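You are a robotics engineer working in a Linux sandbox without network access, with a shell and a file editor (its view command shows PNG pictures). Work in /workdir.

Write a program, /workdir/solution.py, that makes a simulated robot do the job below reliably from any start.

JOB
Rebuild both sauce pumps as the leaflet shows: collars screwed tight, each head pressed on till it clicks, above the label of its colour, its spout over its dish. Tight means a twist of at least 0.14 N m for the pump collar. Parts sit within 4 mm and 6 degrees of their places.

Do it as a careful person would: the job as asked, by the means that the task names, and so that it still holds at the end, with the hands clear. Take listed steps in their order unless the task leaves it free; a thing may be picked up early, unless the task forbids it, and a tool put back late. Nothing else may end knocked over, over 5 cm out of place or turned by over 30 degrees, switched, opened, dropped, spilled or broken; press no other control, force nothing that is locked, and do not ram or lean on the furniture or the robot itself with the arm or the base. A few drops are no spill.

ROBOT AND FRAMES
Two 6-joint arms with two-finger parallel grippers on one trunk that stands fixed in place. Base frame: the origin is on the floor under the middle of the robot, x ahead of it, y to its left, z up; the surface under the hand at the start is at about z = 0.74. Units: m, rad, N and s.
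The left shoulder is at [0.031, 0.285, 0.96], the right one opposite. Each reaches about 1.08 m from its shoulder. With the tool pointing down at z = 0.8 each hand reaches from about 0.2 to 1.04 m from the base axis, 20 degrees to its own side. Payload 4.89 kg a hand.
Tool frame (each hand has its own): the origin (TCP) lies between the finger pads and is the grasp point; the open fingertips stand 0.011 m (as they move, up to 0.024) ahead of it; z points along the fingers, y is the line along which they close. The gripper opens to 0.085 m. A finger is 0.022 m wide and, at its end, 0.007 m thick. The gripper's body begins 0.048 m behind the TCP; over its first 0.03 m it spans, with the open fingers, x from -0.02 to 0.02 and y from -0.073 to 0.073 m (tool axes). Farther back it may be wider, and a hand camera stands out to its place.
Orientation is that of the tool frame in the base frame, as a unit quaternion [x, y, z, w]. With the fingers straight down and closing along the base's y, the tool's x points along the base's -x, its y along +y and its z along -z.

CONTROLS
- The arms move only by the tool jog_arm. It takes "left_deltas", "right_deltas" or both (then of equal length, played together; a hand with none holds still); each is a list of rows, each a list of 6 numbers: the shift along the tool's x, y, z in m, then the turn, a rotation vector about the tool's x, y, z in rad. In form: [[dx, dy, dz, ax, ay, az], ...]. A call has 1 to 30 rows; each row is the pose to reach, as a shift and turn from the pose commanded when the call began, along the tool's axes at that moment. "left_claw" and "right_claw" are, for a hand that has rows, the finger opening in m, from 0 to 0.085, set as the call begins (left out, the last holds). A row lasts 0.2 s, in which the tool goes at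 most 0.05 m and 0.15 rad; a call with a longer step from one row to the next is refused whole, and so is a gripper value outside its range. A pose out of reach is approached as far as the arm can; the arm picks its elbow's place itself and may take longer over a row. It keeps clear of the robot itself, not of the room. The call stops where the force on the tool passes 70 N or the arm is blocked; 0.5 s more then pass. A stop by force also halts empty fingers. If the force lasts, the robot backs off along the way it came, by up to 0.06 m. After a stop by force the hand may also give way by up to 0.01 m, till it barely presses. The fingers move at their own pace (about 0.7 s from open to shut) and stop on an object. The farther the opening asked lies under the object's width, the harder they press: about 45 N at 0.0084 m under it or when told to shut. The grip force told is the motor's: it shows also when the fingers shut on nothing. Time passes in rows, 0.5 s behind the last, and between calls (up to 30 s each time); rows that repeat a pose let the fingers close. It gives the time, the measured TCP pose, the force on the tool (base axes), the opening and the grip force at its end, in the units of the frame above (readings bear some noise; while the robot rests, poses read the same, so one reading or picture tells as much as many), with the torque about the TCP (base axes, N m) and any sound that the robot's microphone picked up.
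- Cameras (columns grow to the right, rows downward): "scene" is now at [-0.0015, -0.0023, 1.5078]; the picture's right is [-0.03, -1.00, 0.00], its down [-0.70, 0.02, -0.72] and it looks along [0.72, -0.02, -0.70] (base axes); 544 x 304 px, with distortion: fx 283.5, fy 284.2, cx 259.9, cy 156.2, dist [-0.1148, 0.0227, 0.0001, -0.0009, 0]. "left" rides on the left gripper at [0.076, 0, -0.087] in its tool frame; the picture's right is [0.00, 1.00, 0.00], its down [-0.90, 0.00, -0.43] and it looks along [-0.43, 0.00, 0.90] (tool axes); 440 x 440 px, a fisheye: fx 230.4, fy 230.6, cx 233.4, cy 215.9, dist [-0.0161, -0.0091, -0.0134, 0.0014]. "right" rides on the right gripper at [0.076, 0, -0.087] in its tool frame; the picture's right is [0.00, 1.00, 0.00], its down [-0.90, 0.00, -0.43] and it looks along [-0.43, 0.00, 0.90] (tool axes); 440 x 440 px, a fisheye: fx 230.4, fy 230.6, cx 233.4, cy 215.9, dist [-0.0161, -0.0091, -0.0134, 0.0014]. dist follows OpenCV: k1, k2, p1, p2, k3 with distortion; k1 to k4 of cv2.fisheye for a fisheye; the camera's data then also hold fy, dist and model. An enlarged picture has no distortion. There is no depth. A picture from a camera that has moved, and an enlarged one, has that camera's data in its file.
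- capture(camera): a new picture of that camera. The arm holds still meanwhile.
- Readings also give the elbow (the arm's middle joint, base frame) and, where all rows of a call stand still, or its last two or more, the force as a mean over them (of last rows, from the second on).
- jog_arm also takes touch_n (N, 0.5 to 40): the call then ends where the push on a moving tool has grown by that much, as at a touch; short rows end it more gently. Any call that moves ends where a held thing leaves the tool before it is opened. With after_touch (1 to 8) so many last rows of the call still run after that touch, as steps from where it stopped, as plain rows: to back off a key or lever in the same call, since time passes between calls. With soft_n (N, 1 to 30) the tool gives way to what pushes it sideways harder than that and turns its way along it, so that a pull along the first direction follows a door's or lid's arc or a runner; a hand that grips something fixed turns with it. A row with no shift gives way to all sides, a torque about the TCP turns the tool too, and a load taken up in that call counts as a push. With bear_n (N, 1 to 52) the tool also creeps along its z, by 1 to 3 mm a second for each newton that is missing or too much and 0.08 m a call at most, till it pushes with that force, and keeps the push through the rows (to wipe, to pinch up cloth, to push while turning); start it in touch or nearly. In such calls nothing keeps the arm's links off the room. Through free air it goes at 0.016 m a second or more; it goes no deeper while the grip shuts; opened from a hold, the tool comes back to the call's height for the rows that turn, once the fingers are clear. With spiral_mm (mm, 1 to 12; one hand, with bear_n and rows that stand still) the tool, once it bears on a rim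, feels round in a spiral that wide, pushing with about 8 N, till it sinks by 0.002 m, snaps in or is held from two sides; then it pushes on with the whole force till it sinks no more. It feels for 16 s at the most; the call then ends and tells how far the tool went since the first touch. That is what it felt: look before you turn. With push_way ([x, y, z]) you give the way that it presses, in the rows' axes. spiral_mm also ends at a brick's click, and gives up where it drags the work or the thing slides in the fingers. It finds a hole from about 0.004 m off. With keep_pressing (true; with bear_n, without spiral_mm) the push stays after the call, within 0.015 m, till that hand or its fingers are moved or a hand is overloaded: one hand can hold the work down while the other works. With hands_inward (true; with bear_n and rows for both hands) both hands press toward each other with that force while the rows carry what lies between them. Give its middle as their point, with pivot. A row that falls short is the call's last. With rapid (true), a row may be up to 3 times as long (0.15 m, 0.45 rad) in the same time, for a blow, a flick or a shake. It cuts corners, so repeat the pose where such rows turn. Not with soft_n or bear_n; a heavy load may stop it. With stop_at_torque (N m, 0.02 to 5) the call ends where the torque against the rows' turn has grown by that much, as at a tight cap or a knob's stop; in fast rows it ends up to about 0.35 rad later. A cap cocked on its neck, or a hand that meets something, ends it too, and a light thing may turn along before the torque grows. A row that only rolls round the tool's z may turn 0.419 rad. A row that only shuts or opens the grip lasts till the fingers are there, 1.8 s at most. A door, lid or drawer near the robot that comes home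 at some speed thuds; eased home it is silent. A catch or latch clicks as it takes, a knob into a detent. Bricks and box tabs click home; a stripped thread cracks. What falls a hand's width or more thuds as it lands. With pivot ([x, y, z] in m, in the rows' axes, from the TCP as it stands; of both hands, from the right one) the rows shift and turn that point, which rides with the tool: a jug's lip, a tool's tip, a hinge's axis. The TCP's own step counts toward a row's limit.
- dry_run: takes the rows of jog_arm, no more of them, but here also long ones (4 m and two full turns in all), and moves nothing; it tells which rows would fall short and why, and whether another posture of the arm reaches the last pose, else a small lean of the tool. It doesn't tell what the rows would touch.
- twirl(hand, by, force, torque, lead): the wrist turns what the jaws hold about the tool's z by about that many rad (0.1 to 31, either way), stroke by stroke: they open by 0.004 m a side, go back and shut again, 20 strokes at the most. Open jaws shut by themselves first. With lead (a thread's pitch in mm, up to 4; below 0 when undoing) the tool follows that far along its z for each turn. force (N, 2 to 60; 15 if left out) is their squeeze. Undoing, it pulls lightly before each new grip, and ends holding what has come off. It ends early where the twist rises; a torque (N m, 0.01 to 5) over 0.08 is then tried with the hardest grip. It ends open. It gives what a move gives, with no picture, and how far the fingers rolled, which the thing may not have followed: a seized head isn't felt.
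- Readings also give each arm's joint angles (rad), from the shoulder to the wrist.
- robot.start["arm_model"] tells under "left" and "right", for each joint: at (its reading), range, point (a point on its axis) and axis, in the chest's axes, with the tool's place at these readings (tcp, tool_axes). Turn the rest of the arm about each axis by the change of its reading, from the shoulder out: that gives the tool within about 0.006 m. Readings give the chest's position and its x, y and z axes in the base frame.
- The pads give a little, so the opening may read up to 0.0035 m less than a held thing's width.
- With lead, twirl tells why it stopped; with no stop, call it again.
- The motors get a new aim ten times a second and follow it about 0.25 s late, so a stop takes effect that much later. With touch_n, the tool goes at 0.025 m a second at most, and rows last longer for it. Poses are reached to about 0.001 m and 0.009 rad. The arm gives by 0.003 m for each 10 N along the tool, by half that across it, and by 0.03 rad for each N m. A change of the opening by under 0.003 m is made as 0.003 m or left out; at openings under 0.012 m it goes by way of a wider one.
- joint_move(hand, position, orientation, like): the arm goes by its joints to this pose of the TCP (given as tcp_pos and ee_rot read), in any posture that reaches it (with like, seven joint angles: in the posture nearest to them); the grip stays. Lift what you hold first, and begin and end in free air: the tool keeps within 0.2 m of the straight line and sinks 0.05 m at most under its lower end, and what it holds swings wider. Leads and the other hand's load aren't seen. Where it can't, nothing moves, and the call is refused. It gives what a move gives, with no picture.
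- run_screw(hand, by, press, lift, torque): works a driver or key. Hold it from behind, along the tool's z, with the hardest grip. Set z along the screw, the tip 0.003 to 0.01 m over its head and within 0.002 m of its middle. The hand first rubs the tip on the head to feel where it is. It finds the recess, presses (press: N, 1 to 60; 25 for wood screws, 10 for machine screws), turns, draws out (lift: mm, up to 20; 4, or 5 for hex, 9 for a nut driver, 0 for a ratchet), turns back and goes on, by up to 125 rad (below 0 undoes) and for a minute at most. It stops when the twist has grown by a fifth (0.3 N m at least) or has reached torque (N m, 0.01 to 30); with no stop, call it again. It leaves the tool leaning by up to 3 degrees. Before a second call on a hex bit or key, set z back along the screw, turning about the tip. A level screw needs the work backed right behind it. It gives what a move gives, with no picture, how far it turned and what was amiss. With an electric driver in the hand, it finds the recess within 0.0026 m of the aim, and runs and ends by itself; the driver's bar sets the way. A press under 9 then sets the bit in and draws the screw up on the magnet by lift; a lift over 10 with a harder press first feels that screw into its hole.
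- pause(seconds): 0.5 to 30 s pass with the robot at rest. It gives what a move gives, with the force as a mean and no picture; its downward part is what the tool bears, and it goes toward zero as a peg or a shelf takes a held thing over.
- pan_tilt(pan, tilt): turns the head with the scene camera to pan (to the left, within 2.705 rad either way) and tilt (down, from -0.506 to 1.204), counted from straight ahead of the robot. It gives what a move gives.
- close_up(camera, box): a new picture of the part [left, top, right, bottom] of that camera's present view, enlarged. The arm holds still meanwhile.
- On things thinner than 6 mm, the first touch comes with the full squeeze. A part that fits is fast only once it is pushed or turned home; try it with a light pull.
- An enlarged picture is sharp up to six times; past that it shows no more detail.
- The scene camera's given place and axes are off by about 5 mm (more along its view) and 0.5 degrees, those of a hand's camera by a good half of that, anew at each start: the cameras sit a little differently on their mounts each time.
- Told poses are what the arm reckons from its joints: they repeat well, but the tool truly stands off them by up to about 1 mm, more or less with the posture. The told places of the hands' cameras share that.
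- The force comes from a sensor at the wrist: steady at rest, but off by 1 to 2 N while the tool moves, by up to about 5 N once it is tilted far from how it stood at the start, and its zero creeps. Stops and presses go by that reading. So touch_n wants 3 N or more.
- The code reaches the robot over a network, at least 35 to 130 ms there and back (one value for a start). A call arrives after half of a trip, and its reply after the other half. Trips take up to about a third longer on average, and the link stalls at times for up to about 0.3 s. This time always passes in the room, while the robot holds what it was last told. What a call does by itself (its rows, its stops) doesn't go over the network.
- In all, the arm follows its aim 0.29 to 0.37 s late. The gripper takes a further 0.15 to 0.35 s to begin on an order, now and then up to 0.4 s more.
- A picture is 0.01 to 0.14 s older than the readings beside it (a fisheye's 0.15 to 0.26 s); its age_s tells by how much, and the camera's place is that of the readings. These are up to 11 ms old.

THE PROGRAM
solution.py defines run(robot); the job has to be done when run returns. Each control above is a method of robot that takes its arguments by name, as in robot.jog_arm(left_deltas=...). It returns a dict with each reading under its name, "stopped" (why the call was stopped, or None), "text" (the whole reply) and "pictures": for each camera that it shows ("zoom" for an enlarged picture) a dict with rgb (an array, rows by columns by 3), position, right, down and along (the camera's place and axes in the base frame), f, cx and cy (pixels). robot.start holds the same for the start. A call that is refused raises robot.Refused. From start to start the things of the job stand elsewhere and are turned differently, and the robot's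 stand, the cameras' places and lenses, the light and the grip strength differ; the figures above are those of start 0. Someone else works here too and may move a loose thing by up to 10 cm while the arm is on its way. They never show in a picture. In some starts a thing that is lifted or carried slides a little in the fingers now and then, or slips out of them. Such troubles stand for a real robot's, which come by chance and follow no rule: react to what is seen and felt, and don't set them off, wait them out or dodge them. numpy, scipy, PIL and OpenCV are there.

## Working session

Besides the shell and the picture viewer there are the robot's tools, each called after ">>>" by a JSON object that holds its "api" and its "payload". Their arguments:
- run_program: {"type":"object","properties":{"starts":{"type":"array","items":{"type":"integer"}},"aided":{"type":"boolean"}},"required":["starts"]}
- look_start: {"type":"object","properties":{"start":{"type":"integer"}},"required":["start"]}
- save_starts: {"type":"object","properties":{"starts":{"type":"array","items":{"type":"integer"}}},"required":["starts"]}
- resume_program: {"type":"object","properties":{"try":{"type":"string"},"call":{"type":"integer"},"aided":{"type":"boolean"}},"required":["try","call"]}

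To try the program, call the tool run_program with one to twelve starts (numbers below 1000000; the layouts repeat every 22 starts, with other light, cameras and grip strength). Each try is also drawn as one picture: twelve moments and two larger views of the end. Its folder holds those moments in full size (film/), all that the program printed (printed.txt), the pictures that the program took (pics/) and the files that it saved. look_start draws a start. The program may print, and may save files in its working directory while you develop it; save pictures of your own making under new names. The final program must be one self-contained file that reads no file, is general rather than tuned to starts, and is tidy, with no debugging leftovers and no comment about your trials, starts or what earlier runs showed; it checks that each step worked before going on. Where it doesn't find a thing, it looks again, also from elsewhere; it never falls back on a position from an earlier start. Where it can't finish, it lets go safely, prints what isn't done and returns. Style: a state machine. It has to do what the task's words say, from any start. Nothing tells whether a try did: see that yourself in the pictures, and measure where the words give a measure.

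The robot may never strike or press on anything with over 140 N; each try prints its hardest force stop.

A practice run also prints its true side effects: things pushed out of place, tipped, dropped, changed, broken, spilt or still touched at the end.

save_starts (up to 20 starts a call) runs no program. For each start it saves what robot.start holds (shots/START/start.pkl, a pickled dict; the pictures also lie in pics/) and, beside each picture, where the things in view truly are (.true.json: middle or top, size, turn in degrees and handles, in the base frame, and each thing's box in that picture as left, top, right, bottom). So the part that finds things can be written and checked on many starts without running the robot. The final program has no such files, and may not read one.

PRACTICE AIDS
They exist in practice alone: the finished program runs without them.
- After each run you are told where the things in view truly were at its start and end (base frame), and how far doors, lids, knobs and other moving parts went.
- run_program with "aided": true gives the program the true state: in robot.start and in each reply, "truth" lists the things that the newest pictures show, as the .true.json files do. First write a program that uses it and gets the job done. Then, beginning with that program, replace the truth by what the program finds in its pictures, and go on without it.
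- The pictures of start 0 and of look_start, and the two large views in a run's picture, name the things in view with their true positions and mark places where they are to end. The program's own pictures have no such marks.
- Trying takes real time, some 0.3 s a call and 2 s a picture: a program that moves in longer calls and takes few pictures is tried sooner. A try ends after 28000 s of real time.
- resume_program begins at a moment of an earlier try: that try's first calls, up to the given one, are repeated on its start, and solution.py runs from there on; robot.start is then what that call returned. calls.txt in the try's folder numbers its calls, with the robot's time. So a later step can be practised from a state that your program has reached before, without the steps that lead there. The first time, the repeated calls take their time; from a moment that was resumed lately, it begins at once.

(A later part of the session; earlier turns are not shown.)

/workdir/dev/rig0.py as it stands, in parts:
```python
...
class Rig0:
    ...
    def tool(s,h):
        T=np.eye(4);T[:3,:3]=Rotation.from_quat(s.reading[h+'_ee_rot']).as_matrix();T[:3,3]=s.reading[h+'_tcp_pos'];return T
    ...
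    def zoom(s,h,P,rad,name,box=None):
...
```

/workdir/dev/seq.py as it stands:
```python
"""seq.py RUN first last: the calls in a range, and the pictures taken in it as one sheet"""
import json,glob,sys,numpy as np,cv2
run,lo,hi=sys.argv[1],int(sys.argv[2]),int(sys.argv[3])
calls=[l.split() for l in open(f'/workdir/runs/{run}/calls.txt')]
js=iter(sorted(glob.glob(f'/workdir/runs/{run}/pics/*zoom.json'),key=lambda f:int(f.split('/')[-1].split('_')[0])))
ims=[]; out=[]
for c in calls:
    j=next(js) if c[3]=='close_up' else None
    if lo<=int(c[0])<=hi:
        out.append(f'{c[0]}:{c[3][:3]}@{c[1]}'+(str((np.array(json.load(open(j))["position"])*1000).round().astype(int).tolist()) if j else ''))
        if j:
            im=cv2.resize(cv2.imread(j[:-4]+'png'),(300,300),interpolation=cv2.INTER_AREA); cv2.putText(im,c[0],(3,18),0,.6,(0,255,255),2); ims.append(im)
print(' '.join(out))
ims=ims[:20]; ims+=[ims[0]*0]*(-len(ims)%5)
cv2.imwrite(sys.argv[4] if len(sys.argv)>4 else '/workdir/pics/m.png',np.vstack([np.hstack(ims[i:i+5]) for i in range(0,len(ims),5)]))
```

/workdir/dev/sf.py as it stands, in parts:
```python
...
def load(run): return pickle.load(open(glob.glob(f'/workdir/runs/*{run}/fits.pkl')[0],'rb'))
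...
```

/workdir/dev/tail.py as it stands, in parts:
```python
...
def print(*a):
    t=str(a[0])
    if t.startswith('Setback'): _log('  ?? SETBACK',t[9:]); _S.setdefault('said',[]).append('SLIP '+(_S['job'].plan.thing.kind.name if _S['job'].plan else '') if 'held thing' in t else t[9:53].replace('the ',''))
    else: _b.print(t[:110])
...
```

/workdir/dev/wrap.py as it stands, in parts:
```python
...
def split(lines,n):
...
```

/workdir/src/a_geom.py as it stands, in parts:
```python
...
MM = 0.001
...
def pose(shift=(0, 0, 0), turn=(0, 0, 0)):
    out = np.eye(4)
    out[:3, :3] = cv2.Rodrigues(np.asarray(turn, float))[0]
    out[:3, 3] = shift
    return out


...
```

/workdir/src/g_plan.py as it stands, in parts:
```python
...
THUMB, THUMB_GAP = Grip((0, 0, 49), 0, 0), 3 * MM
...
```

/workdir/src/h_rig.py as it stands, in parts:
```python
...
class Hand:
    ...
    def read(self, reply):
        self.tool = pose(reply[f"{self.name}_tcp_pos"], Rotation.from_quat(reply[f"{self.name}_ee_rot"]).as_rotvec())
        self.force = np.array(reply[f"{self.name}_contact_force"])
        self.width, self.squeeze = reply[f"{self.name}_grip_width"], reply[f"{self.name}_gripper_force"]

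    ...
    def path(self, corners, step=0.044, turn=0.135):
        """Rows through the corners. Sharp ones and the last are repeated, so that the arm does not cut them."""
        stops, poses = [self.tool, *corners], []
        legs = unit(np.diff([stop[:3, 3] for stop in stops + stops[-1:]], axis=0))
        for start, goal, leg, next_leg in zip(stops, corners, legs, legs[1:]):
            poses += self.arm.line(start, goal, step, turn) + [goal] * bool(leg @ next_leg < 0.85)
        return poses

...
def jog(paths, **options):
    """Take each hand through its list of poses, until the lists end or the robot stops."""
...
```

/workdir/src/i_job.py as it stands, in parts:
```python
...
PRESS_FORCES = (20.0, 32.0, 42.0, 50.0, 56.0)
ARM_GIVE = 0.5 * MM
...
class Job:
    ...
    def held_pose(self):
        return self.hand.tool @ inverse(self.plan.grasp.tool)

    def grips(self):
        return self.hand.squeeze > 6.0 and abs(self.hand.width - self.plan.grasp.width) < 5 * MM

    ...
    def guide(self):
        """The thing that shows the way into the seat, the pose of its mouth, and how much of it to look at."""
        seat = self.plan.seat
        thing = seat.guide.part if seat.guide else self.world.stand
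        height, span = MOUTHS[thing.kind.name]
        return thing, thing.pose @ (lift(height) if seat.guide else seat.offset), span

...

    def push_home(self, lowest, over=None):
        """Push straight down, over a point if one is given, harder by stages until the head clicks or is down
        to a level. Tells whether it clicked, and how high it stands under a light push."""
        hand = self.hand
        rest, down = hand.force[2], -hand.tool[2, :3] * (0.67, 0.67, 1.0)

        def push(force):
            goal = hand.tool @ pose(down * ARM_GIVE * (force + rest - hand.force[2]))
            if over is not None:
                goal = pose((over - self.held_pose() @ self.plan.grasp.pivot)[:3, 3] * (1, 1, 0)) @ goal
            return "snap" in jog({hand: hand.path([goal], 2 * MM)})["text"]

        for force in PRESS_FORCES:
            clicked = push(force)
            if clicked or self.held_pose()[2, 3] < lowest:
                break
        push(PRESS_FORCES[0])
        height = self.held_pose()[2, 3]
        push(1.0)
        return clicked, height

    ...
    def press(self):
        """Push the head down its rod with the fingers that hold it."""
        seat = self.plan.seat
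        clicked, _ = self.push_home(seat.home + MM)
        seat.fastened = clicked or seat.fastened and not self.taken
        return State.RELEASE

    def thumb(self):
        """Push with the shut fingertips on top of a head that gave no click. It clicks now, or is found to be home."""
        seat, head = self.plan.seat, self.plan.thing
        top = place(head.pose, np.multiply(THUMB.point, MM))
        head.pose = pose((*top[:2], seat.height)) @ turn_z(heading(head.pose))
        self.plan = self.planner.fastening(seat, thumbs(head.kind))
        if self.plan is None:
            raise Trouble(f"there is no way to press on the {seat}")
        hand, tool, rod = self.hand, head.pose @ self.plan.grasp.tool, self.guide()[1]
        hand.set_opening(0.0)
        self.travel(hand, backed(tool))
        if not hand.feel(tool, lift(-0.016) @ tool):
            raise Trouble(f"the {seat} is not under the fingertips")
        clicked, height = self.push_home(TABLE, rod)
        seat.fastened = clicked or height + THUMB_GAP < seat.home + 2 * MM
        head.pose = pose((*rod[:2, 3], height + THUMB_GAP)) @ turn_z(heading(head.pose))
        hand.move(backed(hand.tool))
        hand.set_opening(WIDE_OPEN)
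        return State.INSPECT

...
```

View /workdir/pics/a.png

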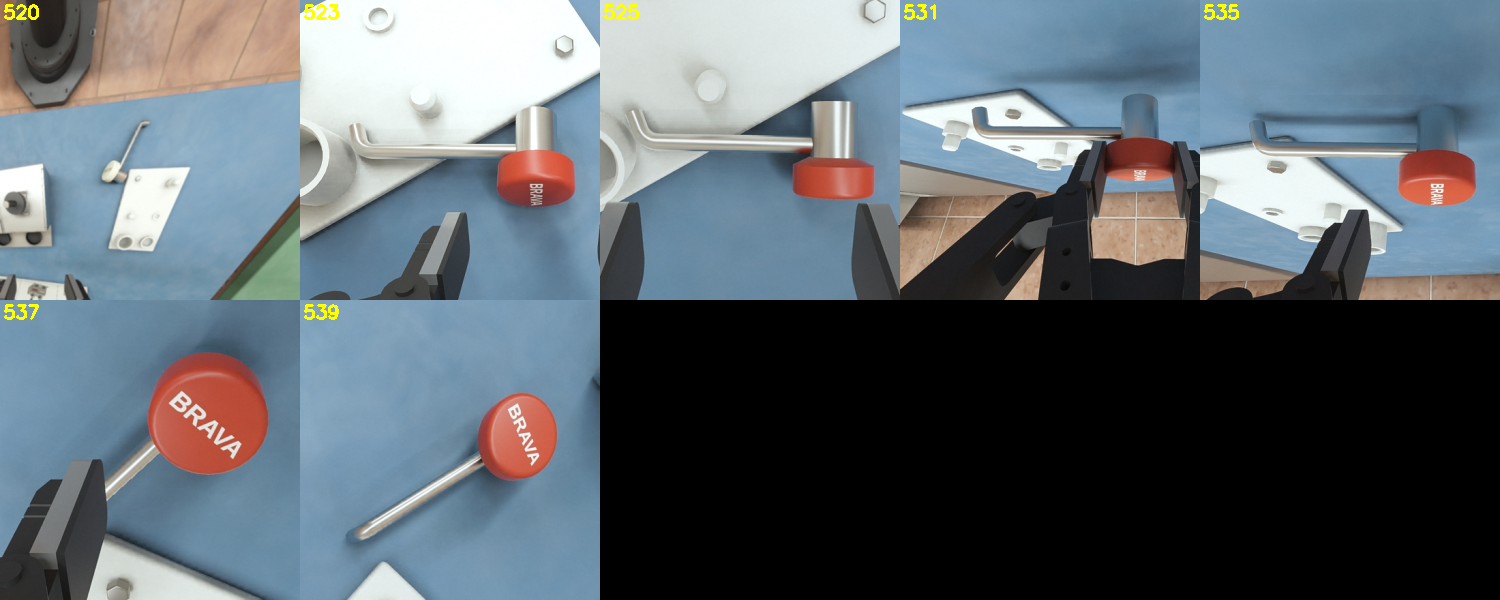

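View /workdir/pics/b.png

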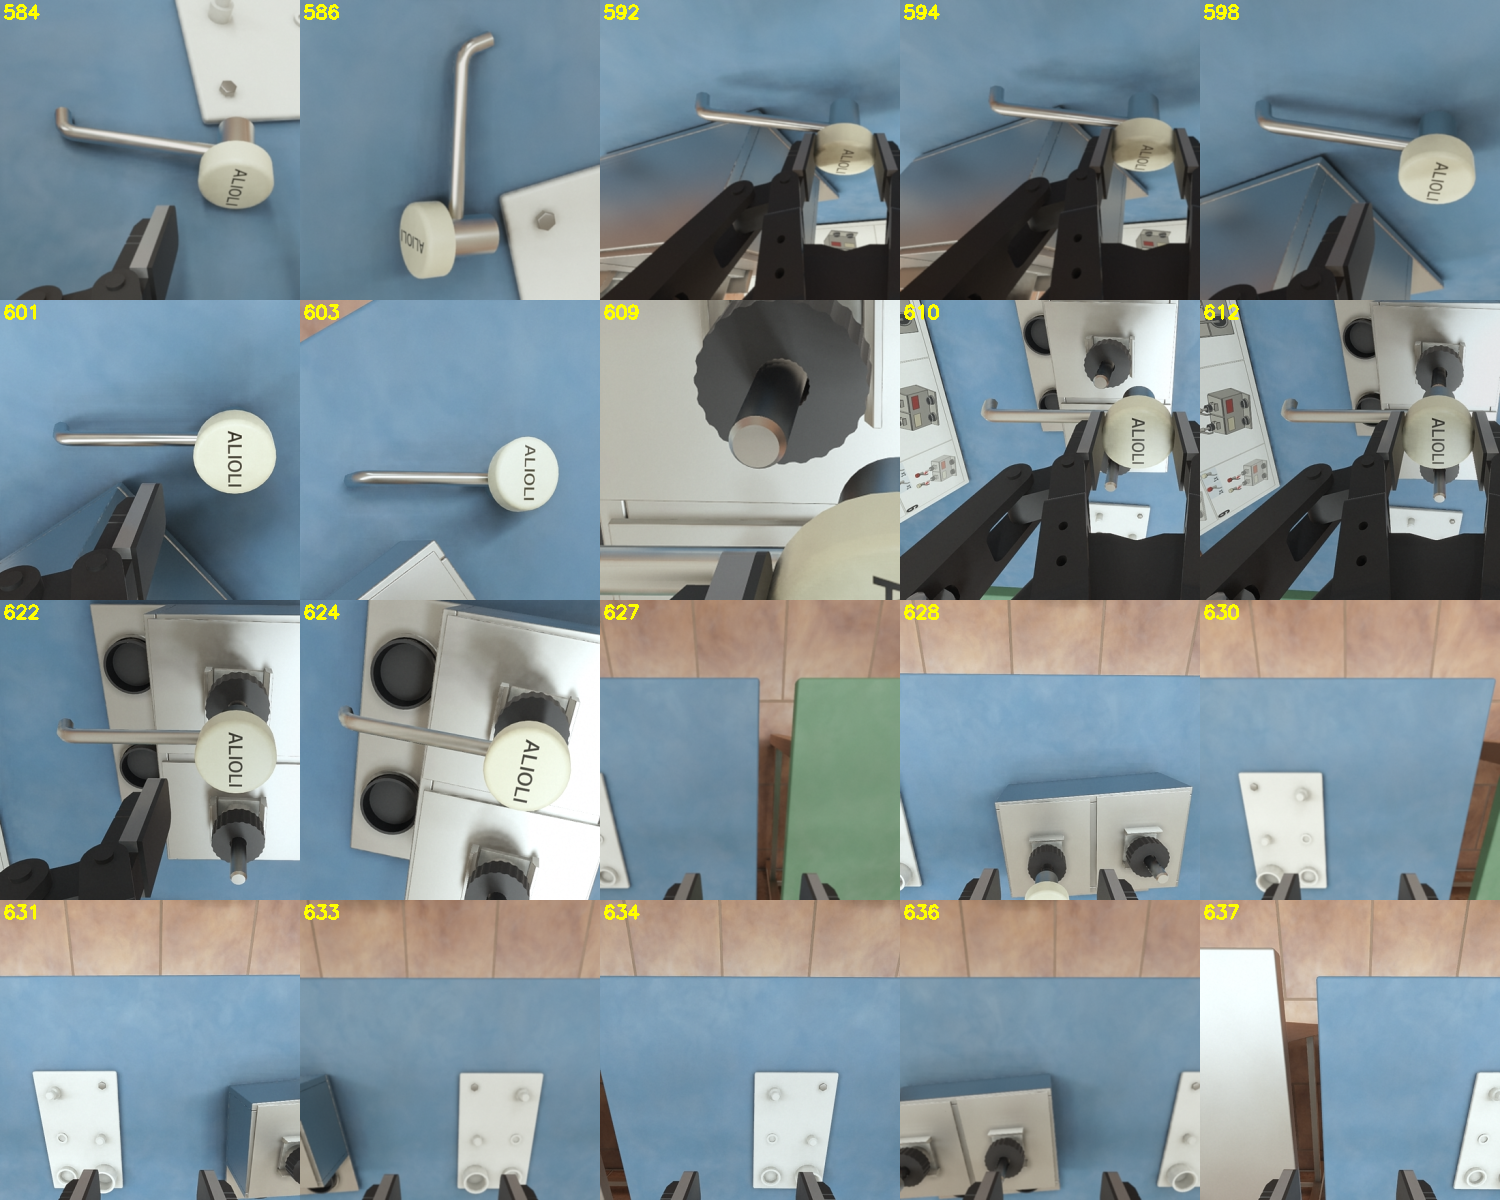

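```bash
cd /workdir && python3 dev/seq.py 042_start120 378 440 pics/a.png | cut -c1-10 >/dev/null; python3 - <<'P'
import json,glob,numpy as np,cv2
run='042_start120'
calls=[l.split() for l in open(f'/workdir/runs/{run}/calls.txt')]
js=iter(sorted(glob.glob(f'/workdir/runs/{run}/pics/*zoom.json'),key=lambda f:int(f.split('/')[-1].split('_')[0])))
P={}
for c in calls:
    if c[3]=='close_up': P[int(c[0])]=next(js)
print([(c[0],c[1],c[3][:3]) for c in calls if 378<=int(c[0])<=392])
sel=[k for k in P if 378<=k<=391 or 429<=k<=438 or 476<=k<=482 or 512<=k<=520]
ims=[]
for k in sel:
    im=cv2.resize(cv2.imread(P[k][:-4]+'png'),(300,300),interpolation=cv2.INTER_AREA); cv2.putText(im,str(k),(3,18),0,.6,(0,255,255),2); ims.append(im); print(k,(np.array(json.load(open(P[k]))['position'])*1000).round())
ims+=[ims[0]*0]*(-len(ims)%5)
cv2.imwrite('/workdir/pics/a.png',np.vstack([np.hstack(ims[i:i+5]) for i in range(0,len(ims),5)]))
P
python3 - <<'P'
import glob,re,collections
n=collections.Counter(); sl=collections.Counter(); per=collections.defaultdict(list)
for f in sorted(glob.glob('/workdir/runs/*/log.txt')):
    t=open(f).read()
    if 'DROP' in t: continue
    cur=None
    for l in t.split('\n'):
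        m=re.match(r'APPROACH \S+ \(real \d+\) (.*?) (left|right) pitch (-?\d+)',l)
        if m: cur=m.group(1).split()[-1],abs(int(m.group(3)))
        if l.startswith('CARRY') and cur: n[cur[0]]+=1
        if 'TROUBLE' in l and ('held thing left' in l) and cur: sl[cur[0]]+=1; per[f.split('/')[3]].append('%s%d'%cur)
for k in n: print(k,n[k],sl[k])
print(dict(per))
P
```

```text
[('378', '787.1', 'jog'), ('379', '791.8', 'jog'), ('380', '791.9', 'clo'), ('381', '795.9', 'jog'), ('382', '860.9', 'twi'), ('383', '862.3', 'jog'), ('384', '862.5', 'clo'), ('385', '864.1', 'jog'), ('386', '868.6', 'jog'), ('387', '868.7', 'clo'), ('388', '872.7', 'jog'), ('389', '874.0', 'jog'), ('390', '875.2', 'jog'), ('391', '876.8', 'pau'), ('392', '878.3', 'jog')]
380 [ 730.  -24. 1039.]
384 [ 728.  112. 1036.]
387 [ 536. -334.  927.]
431 [ 539. -359.  929.]
433 [ 606. -421. 1020.]
476 [ 757.  146. 1137.]
478 [727. 397. 950.]
512 [ 950.   93. 1138.]
515 [ 954. -104. 1131.]
517 [ 753. -156. 1133.]
520 [ 757.  145. 1139.]
dish 233 3
lid 185 6
barrel 192 16
ball 228 0
spring 236 2
piston 380 21
collar 172 1
head 225 16
{'013_start4': ['lid0'], '014_start3': ['head10'], '014_start4': ['barrel10'], '015_start10': ['piston0', 'piston74', 'piston74', 'piston74', 'piston74', 'piston74', 'piston74', 'piston74', 'piston74'], '015_start5': ['piston60', 'head0'], '016_start2': ['barrel0', 'barrel0', 'head0'], '016_start3': ['head0'], '016_start4': ['piston0', 'piston0', 'piston40', 'piston0', 'head10'], '019_start22': ['lid0', 'lid10', 'barrel0', 'barrel0', 'head0'], '019_start29': ['dish0', 'lid0', 'piston0'], '019_start34': ['lid20'], '019_start38': ['collar90'], '021_start54': ['piston40'], '025_start84': ['barrel0', 'spring0'], '025_start85': ['piston10'], '028_start97': ['lid10', 'barrel0'],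 '031_start109': ['spring20'], '031_start131': ['barrel0'], '031_start24': ['dish0', 'head0'], '031_start87': ['barrel10'], '033_start12': ['piston0'], '033_start131': ['barrel0', 'barrel10', 'piston0', 'head126'], '033_start3': ['barrel10', 'barrel50', 'barrel30', 'piston0', 'head0'], '034_start16': ['head20', 'head0', 'head0'], '034_start5': ['barrel10'], '034_start87': ['barrel0'], '039_start116': ['head10', 'head20', 'head20'], '040_start4': ['head0'], '040_start7': ['piston10'], '041_start4': ['dish0']}
```

View /workdir/pics/a.png

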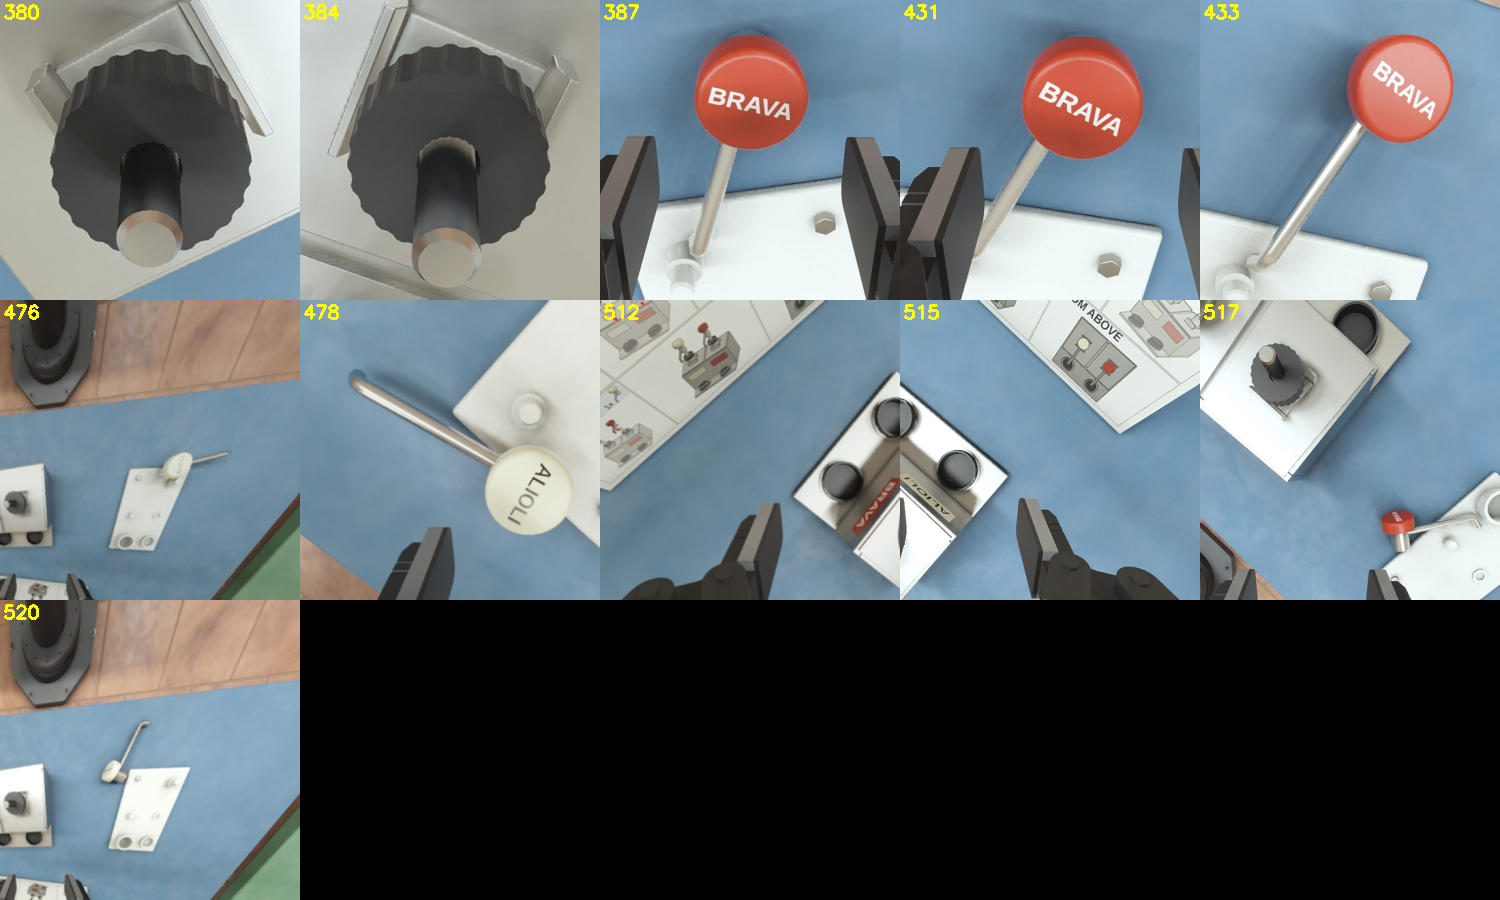

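```bash
cd /workdir && python3 dev/seq.py 042_start108 325 366 pics/a.png | cut -c1-1500; ls runs/042_start108/film; cat dev/sf.py | head -30
```

```text
325:jog@761.1 326:jog@772.5 327:clo@772.6[740, -150, 1085] 328:clo@772.6[740, -150, 1085] 329:jog@774.1 330:clo@774.1[771, -149, 1076] 331:jog@776.7 332:jog@778.6 333:jog@780.3 334:jog@782.2 335:jog@784.0 336:jog@786.1 337:jog@787.8 338:jog@789.3 339:clo@789.4[770, -150, 1096] 340:jog@791.2 341:clo@791.2[795, -151, 1195] 342:jog@796.2 343:jog@800.7 344:clo@800.7[909, 351, 898] 345:jog@804.8 346:jog@806.3 347:jog@807.6 348:jog@821.3 349:clo@821.4[664, -205, 1054] 350:clo@821.4[664, -205, 1054] 351:jog@822.9 352:clo@822.9[664, -176, 1044] 353:jog@825.8 354:jog@827.8 355:jog@829.9 356:jog@831.8 357:jog@833.5 358:jog@835.6 359:jog@837.9 360:jog@840.1 361:jog@841.6 362:jog@842.9 363:clo@842.9[648, -174, 1064] 364:jog@847.2 365:clo@847.2[728, -200, 1196] 366:jog@852.4
00_0s.png
01_28s.png
02_55s.png
03_86s.png
04_125s.png
05_164s.png
06_212s.png
07_274s.png
08_344s.png
09_459s.png
10_641s.png
11_852s.png
"""sf.py RUN fit-numbers...: draws fits (guess red, result green)"""
from lib import *
import glob
SHAPES={n:k.shape for n,k in KINDS.items()}; SHAPES['pads']=OPEN_PADS
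def load(run): return pickle.load(open(glob.glob(f'/workdir/runs/*{run}/fits.pkl')[0],'rb'))
def solids(d): return Solids(*d.values())
def mkview(D,v):
    w=View(dict(rgb=cv2.imdecode(D['pics'][v['num']],1),f=v['f'],cx=v['centre'][0]+.5,cy=v['centre'][1]+.5),v['camera'],solids(v['blockers'])); w.num=v['num']; return w
if __name__=='__main__':
    ims=[]; raw='raw' in sys.argv
    for a in sys.argv[1:]:
        if a=='raw': continue
        if 'start' in a: D=load(a); continue
        f=D['fits'][int(a)]
        for v in f['views']:
            w=mkview(D,v); im=draw(w,[] if raw else [(SHAPES[f['name']],f['guess'],(255,0,0)),(SHAPES[f['name']],f['pose'],(0,255,0))],around=solids(f['around']))
            cv2.putText(im,'%s %s %.2f'%(a,f['name'],f['match']),(4,16),0,0.55,(255,255,0),2); ims.append(im)
    save(ims,cols=min(len(ims),4 if len(ims)>6 else 3),size=440 if len(ims)<=6 else 360)
```

View /workdir/pics/a.png

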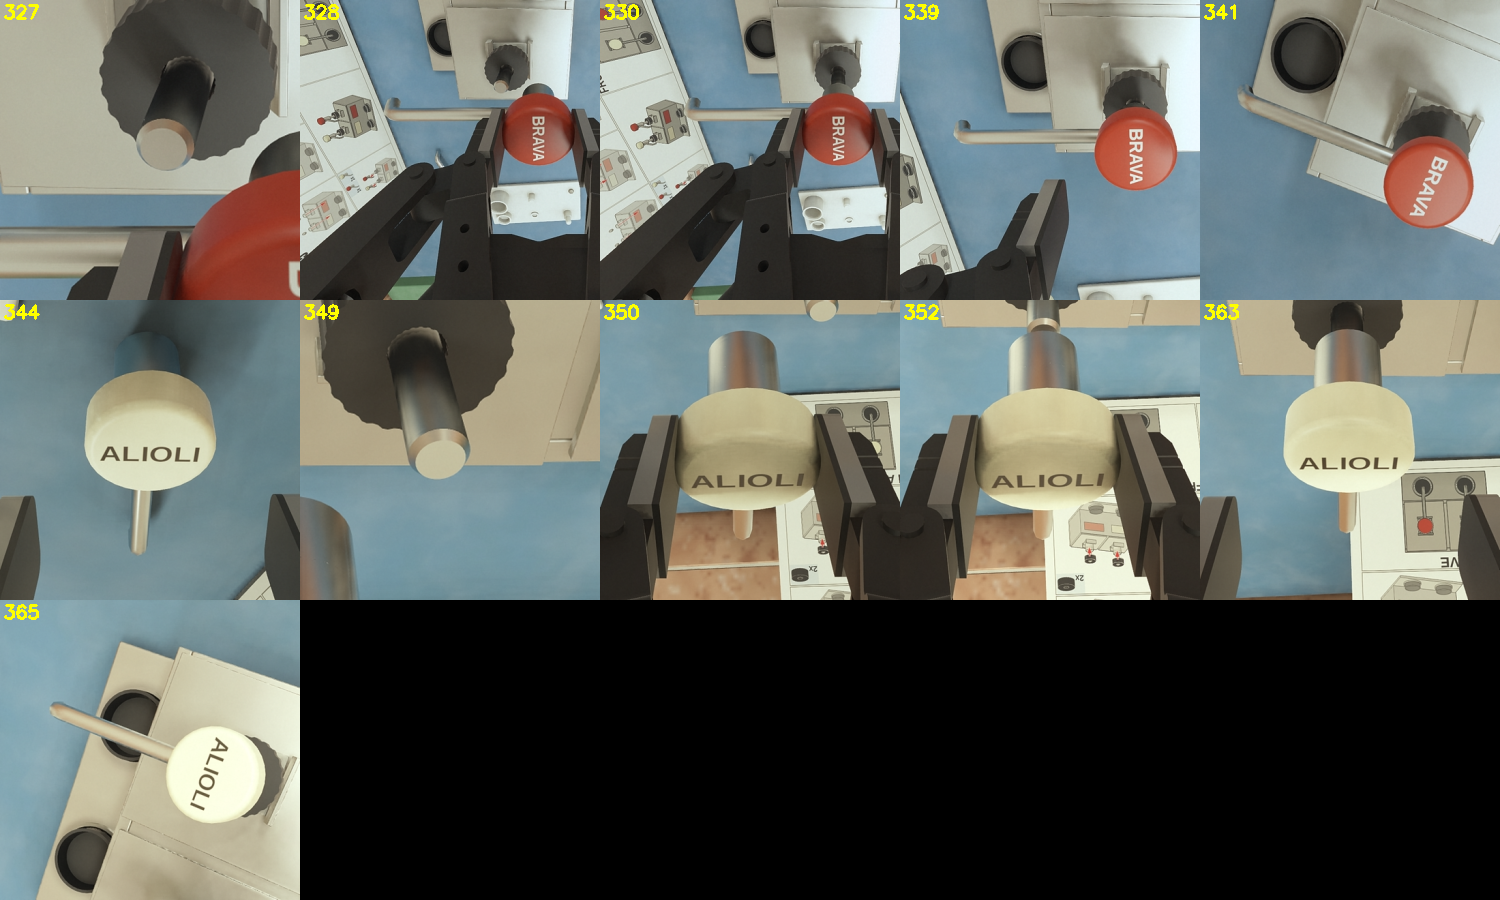

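View /workdir/runs/042_start108/film.png

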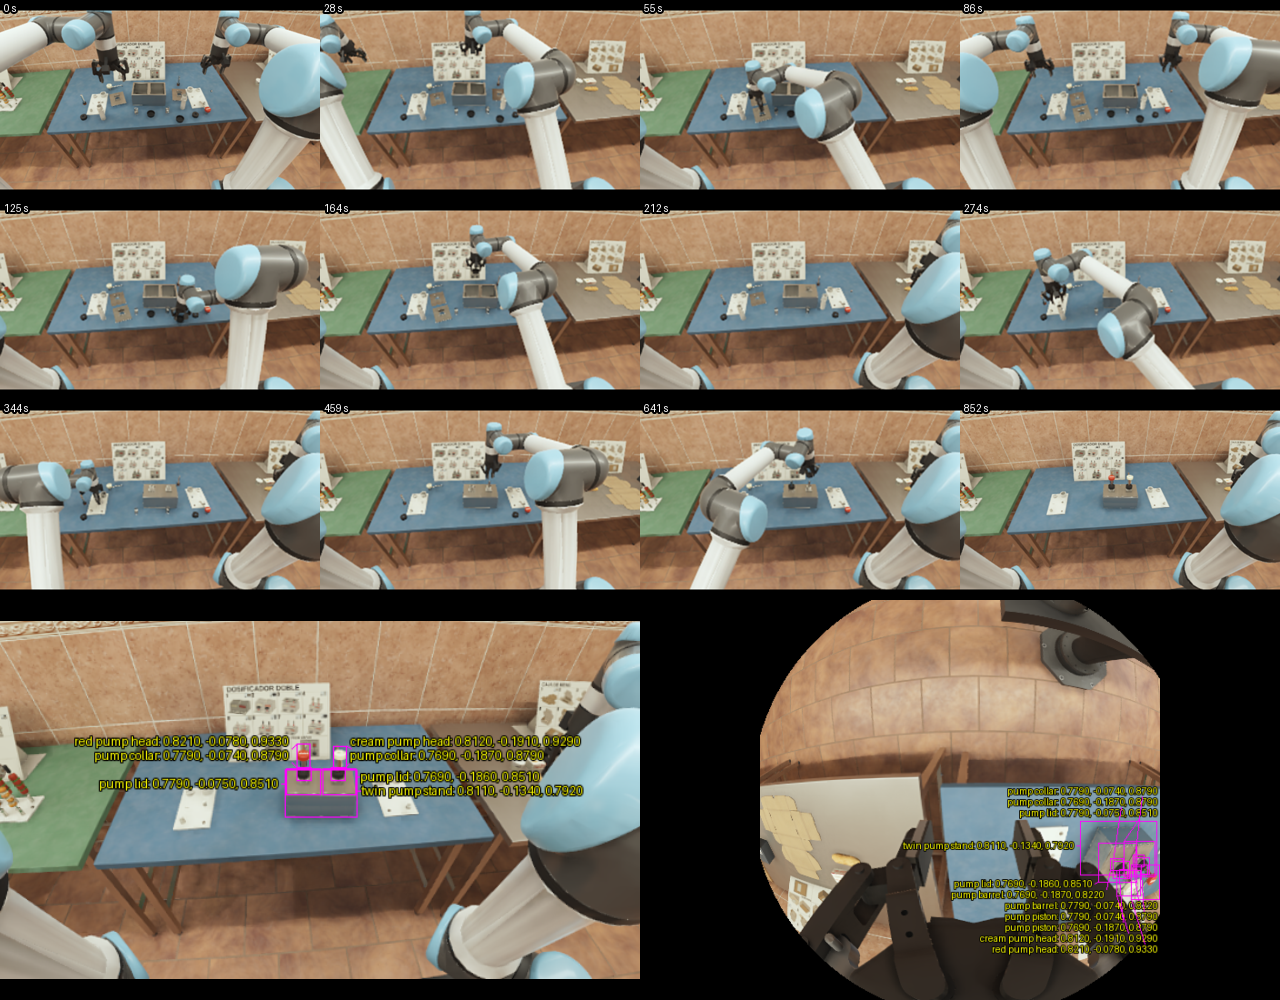

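```bash
cd /workdir && python3 - <<'P'
import glob,re,collections,numpy as np
rows=[]
for f in sorted(glob.glob('/workdir/runs/0[2-4]*/log.txt')):
    L=open(f).read().split('\n'); cur=None
    for i,l in enumerate(L):
        m=re.match(r'APPROACH \S+ \(real \d+\) (.*?) (left|right) pitch (-?\d+)',l)
        if m: cur=m.group(1),int(m.group(3))
        if l.startswith('PRESS') and '#' in L[i+1] and L[i-1].strip().startswith('#') and any(x.startswith('INSERT') for x in L[i-6:i]):
            g=lambda s:np.array(list(map(float,re.search(r'\[(-?[\d.]+ -?[\d.]+ [\d.]+)\] F',s).group(1).split())))
            p0=g(L[i-1]); j=i+1; ps=[]; snap=None
            while L[j].strip().startswith('#'):
                ps.append(g(L[j])); 
                if 'snap' in L[j]: snap=ps[-1]
                j+=1
            tilt=None
            for k in range(j,min(j+22,len(L))):
                m=re.search(r'fit\d+ .*head \[\d+, \d+\].*tilt ([\d.]+)/(\d+)',L[k])
                if m: tilt=float(m.group(1)),int(m.group(2)); break
                m=re.search(r'fit\d+ .*head \[\d+, \d+\]',L[k])
                if m: break
            if snap is not None: rows.append((abs(cur[1]),np.linalg.norm((snap-p0)[:2]),np.linalg.norm((ps[-1]-p0)[:2]),tilt,f.split('/')[3]))
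for p in sorted({r[0] for r in rows}):
    R=[r for r in rows if r[0]==p]; T=[r[3] for r in R if r[3]]
    print(p,len(R),'drift at snap mean %.1f max %.1f; end mean %.1f max %.1f'%(np.mean([r[1] for r in R]),max(r[1] for r in R),np.mean([r[2] for r in R]),max(r[2] for r in R)),'tilts(meas/true)',sorted(T,key=lambda t:-t[1])[:8])
P
```

```text
0 61 drift at snap mean 0.7 max 1.6; end mean 0.6 max 1.3 tilts(meas/true) [(73.8, 74), (3.2, 2), (1.0, 2), (0.2, 1), (0.7, 1), (1.6, 1), (0.0, 1), (0.8, 1)]
10 48 drift at snap mean 1.2 max 2.7; end mean 1.0 max 1.9 tilts(meas/true) [(74.5, 75), (1.6, 75), (76.3, 74), (0.3, 1), (0.8, 1), (0.6, 0), (0.3, 0), (0.5, 0)]
20 8 drift at snap mean 1.9 max 3.1; end mean 1.8 max 2.3 tilts(meas/true) [(2.8, 3), (0.3, 0)]
30 3 drift at snap mean 1.4 max 1.7; end mean 1.8 max 2.0 tilts(meas/true) []
```

```bash
cd /workdir && python3 - <<'P'
f='src/i_job.py'; s=open(f).read()
old=s[s.index('    def push_home('):s.index('        for force in PRESS_FORCES:')]
new='''    def push_home(self, lowest, over):
        """Push straight down over a point, harder by stages, until the head clicks or is down to a level.

        Tells whether it clicked, and how high it stands under a light push.
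        """
        hand = self.hand
        rest, down = hand.force[2], -hand.tool[2, :3] * (0.67, 0.67, 1.0)

        def push(force):
            back = pose((over - self.held_point()) * (1, 1, 0))
            goal = back @ hand.tool @ pose(down * ARM_GIVE * (force + rest - hand.force[2]))
            return "snap" in jog({hand: hand.path([goal], 2 * MM)})["text"]

'''
s=s.replace(old,new)
s=s.replace('''    def grips(self):''','''    def held_point(self):
        return (self.held_pose() @ self.plan.grasp.pivot)[:3, 3]

    def grips(self):''')
s=s.replace('self.push_home(seat.home + MM)','self.push_home(seat.home + MM, self.held_point())')
s=s.replace('''hand, tool, rod = self.hand, head.pose @ self.plan.grasp.tool, self.guide()[1]''','''hand, tool, rod = self.hand, head.pose @ self.plan.grasp.tool, self.guide()[1][:3, 3]''')
s=s.replace('pose((*rod[:2, 3], height + THUMB_GAP))','pose((*rod[:2], height + THUMB_GAP))')
open(f,'w').write(s)
P
python3 - <<'P'
import glob,re,collections,numpy as np
TN={'dish':'drip dish','lid':'pump lid','barrel':'pump barrel','ball':'valve ball','spring':'pump spring','piston':'pump piston','collar':'pump collar','red head':'red pump head','cream head':'cream pump head'}
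import pickle
rows=[]
for f in sorted(glob.glob('/workdir/runs/*/log.txt')):
    L=open(f).read().split('\n'); cur=None; ns=-1; pend=None
    try: D=pickle.load(open(f[:-7]+'fits.pkl','rb')); TR=D.get('truths')
    except Exception: continue
    if not TR: continue
    last=None
    for i,l in enumerate(L):
        m=re.match(r'APPROACH \S+ \(real \d+\) (.*?) (left|right) pitch (-?\d+)',l)
        if m: cur=m.group(1)
        m=re.search(r'\[(-?[\d.]+ -?[\d.]+ [\d.]+)\] F',l)
        if m: last=np.array(list(map(float,m.group(1).split())))
        if ('TROUBLE' in l and ('held thing left' in l or 'drop ' in l)) and cur: pend=(cur,last.copy())
        if l.strip().startswith('found:'):
            ns+=1
            if pend and ns<len(TR):
                T=[t for t in TR[ns] if t['name']==TN.get(pend[0])]
                if T:
                    t=min(T,key=lambda t:np.linalg.norm(np.array(t['centre'][:2])*1000-pend[1][:2])); c=np.array(t['centre'])*1000
                    rows.append((pend[0].split()[-1],pend[1][2]-740,np.linalg.norm(c[:2]-pend[1][:2]),c[2],f.split('/')[3],pend[1][:2]))
            pend=None
for k in sorted({r[0] for r in rows}):
    print(k,' '.join('%d:%d%s'%(r[1],r[2],'F' if r[3]<700 else '') for r in sorted((r for r in rows if r[0]==k),key=lambda r:r[1])))
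print([(r[0],r[4],r[5].round(),round(r[1])) for r in rows if r[3]<700])
P
```

```text
ball 104:23
barrel 60:53 61:65 63:51 65:72 69:72 70:56 70:15 71:55 86:72 101:104 109:36 112:91 116:70 128:12 149:108 152:41 155:2 155:113 155:1 155:3 156:0 156:85 156:0 156:0 156:75 157:98 163:0 164:25 164:3 164:1 164:0 164:0 164:1 167:63 171:203 171:151 172:21 195:125 197:13 213:191 240:149 263:104 265:101 266:70 266:1 266:51 266:135 266:184 266:42 266:205 266:112 266:90 267:7 267:122 267:130 267:76 267:84 268:45 268:92 272:34 274:94 279:125 290:50 296:89 297:171 299:149
collar 60:94 122:40 124:28 134:60 144:4 146:48 171:26 177:17 201:29 231:42 231:26 231:27 233:80 233:51 234:146 243:22
dish 61:53 61:108 61:71 103:21 104:17 123:11 145:54 146:85 146:87
head 64:36 65:9 70:75 87:49 87:49 88:19 88:73 88:85 88:72 89:61 89:48 91:722F 91:405F 100:126 103:75 121:90 175:57 242:21 259:625F 260:58 261:116 261:154 261:70 261:111 289:387
lid 68:1 69:1 69:2 154:8 161:43 179:5 180:137 191:0
piston 62:1 89:86 90:40 115:11 120:147 120:0 120:71 121:4 121:1 121:86 121:55 121:132 121:115 121:2 121:9 122:84 122:0 122:2 122:68 122:1 129:0 130:1 134:3 138:58 140:61 149:18 230:82 231:209 231:80 240:48 250:128 251:109 251:0 251:175 251:29 252:92 261:85 261:110 261:35 261:46 262:52
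spring 89:123 107:75 112:72 177:72 200:26 200:96 220:4 221:118
[('head', '017_start19', array([714., -85.]), 260), ('head', '018_start27', array([744., 393.]), 91), ('head', '020_start47', array([737., 110.]), 91)]
```

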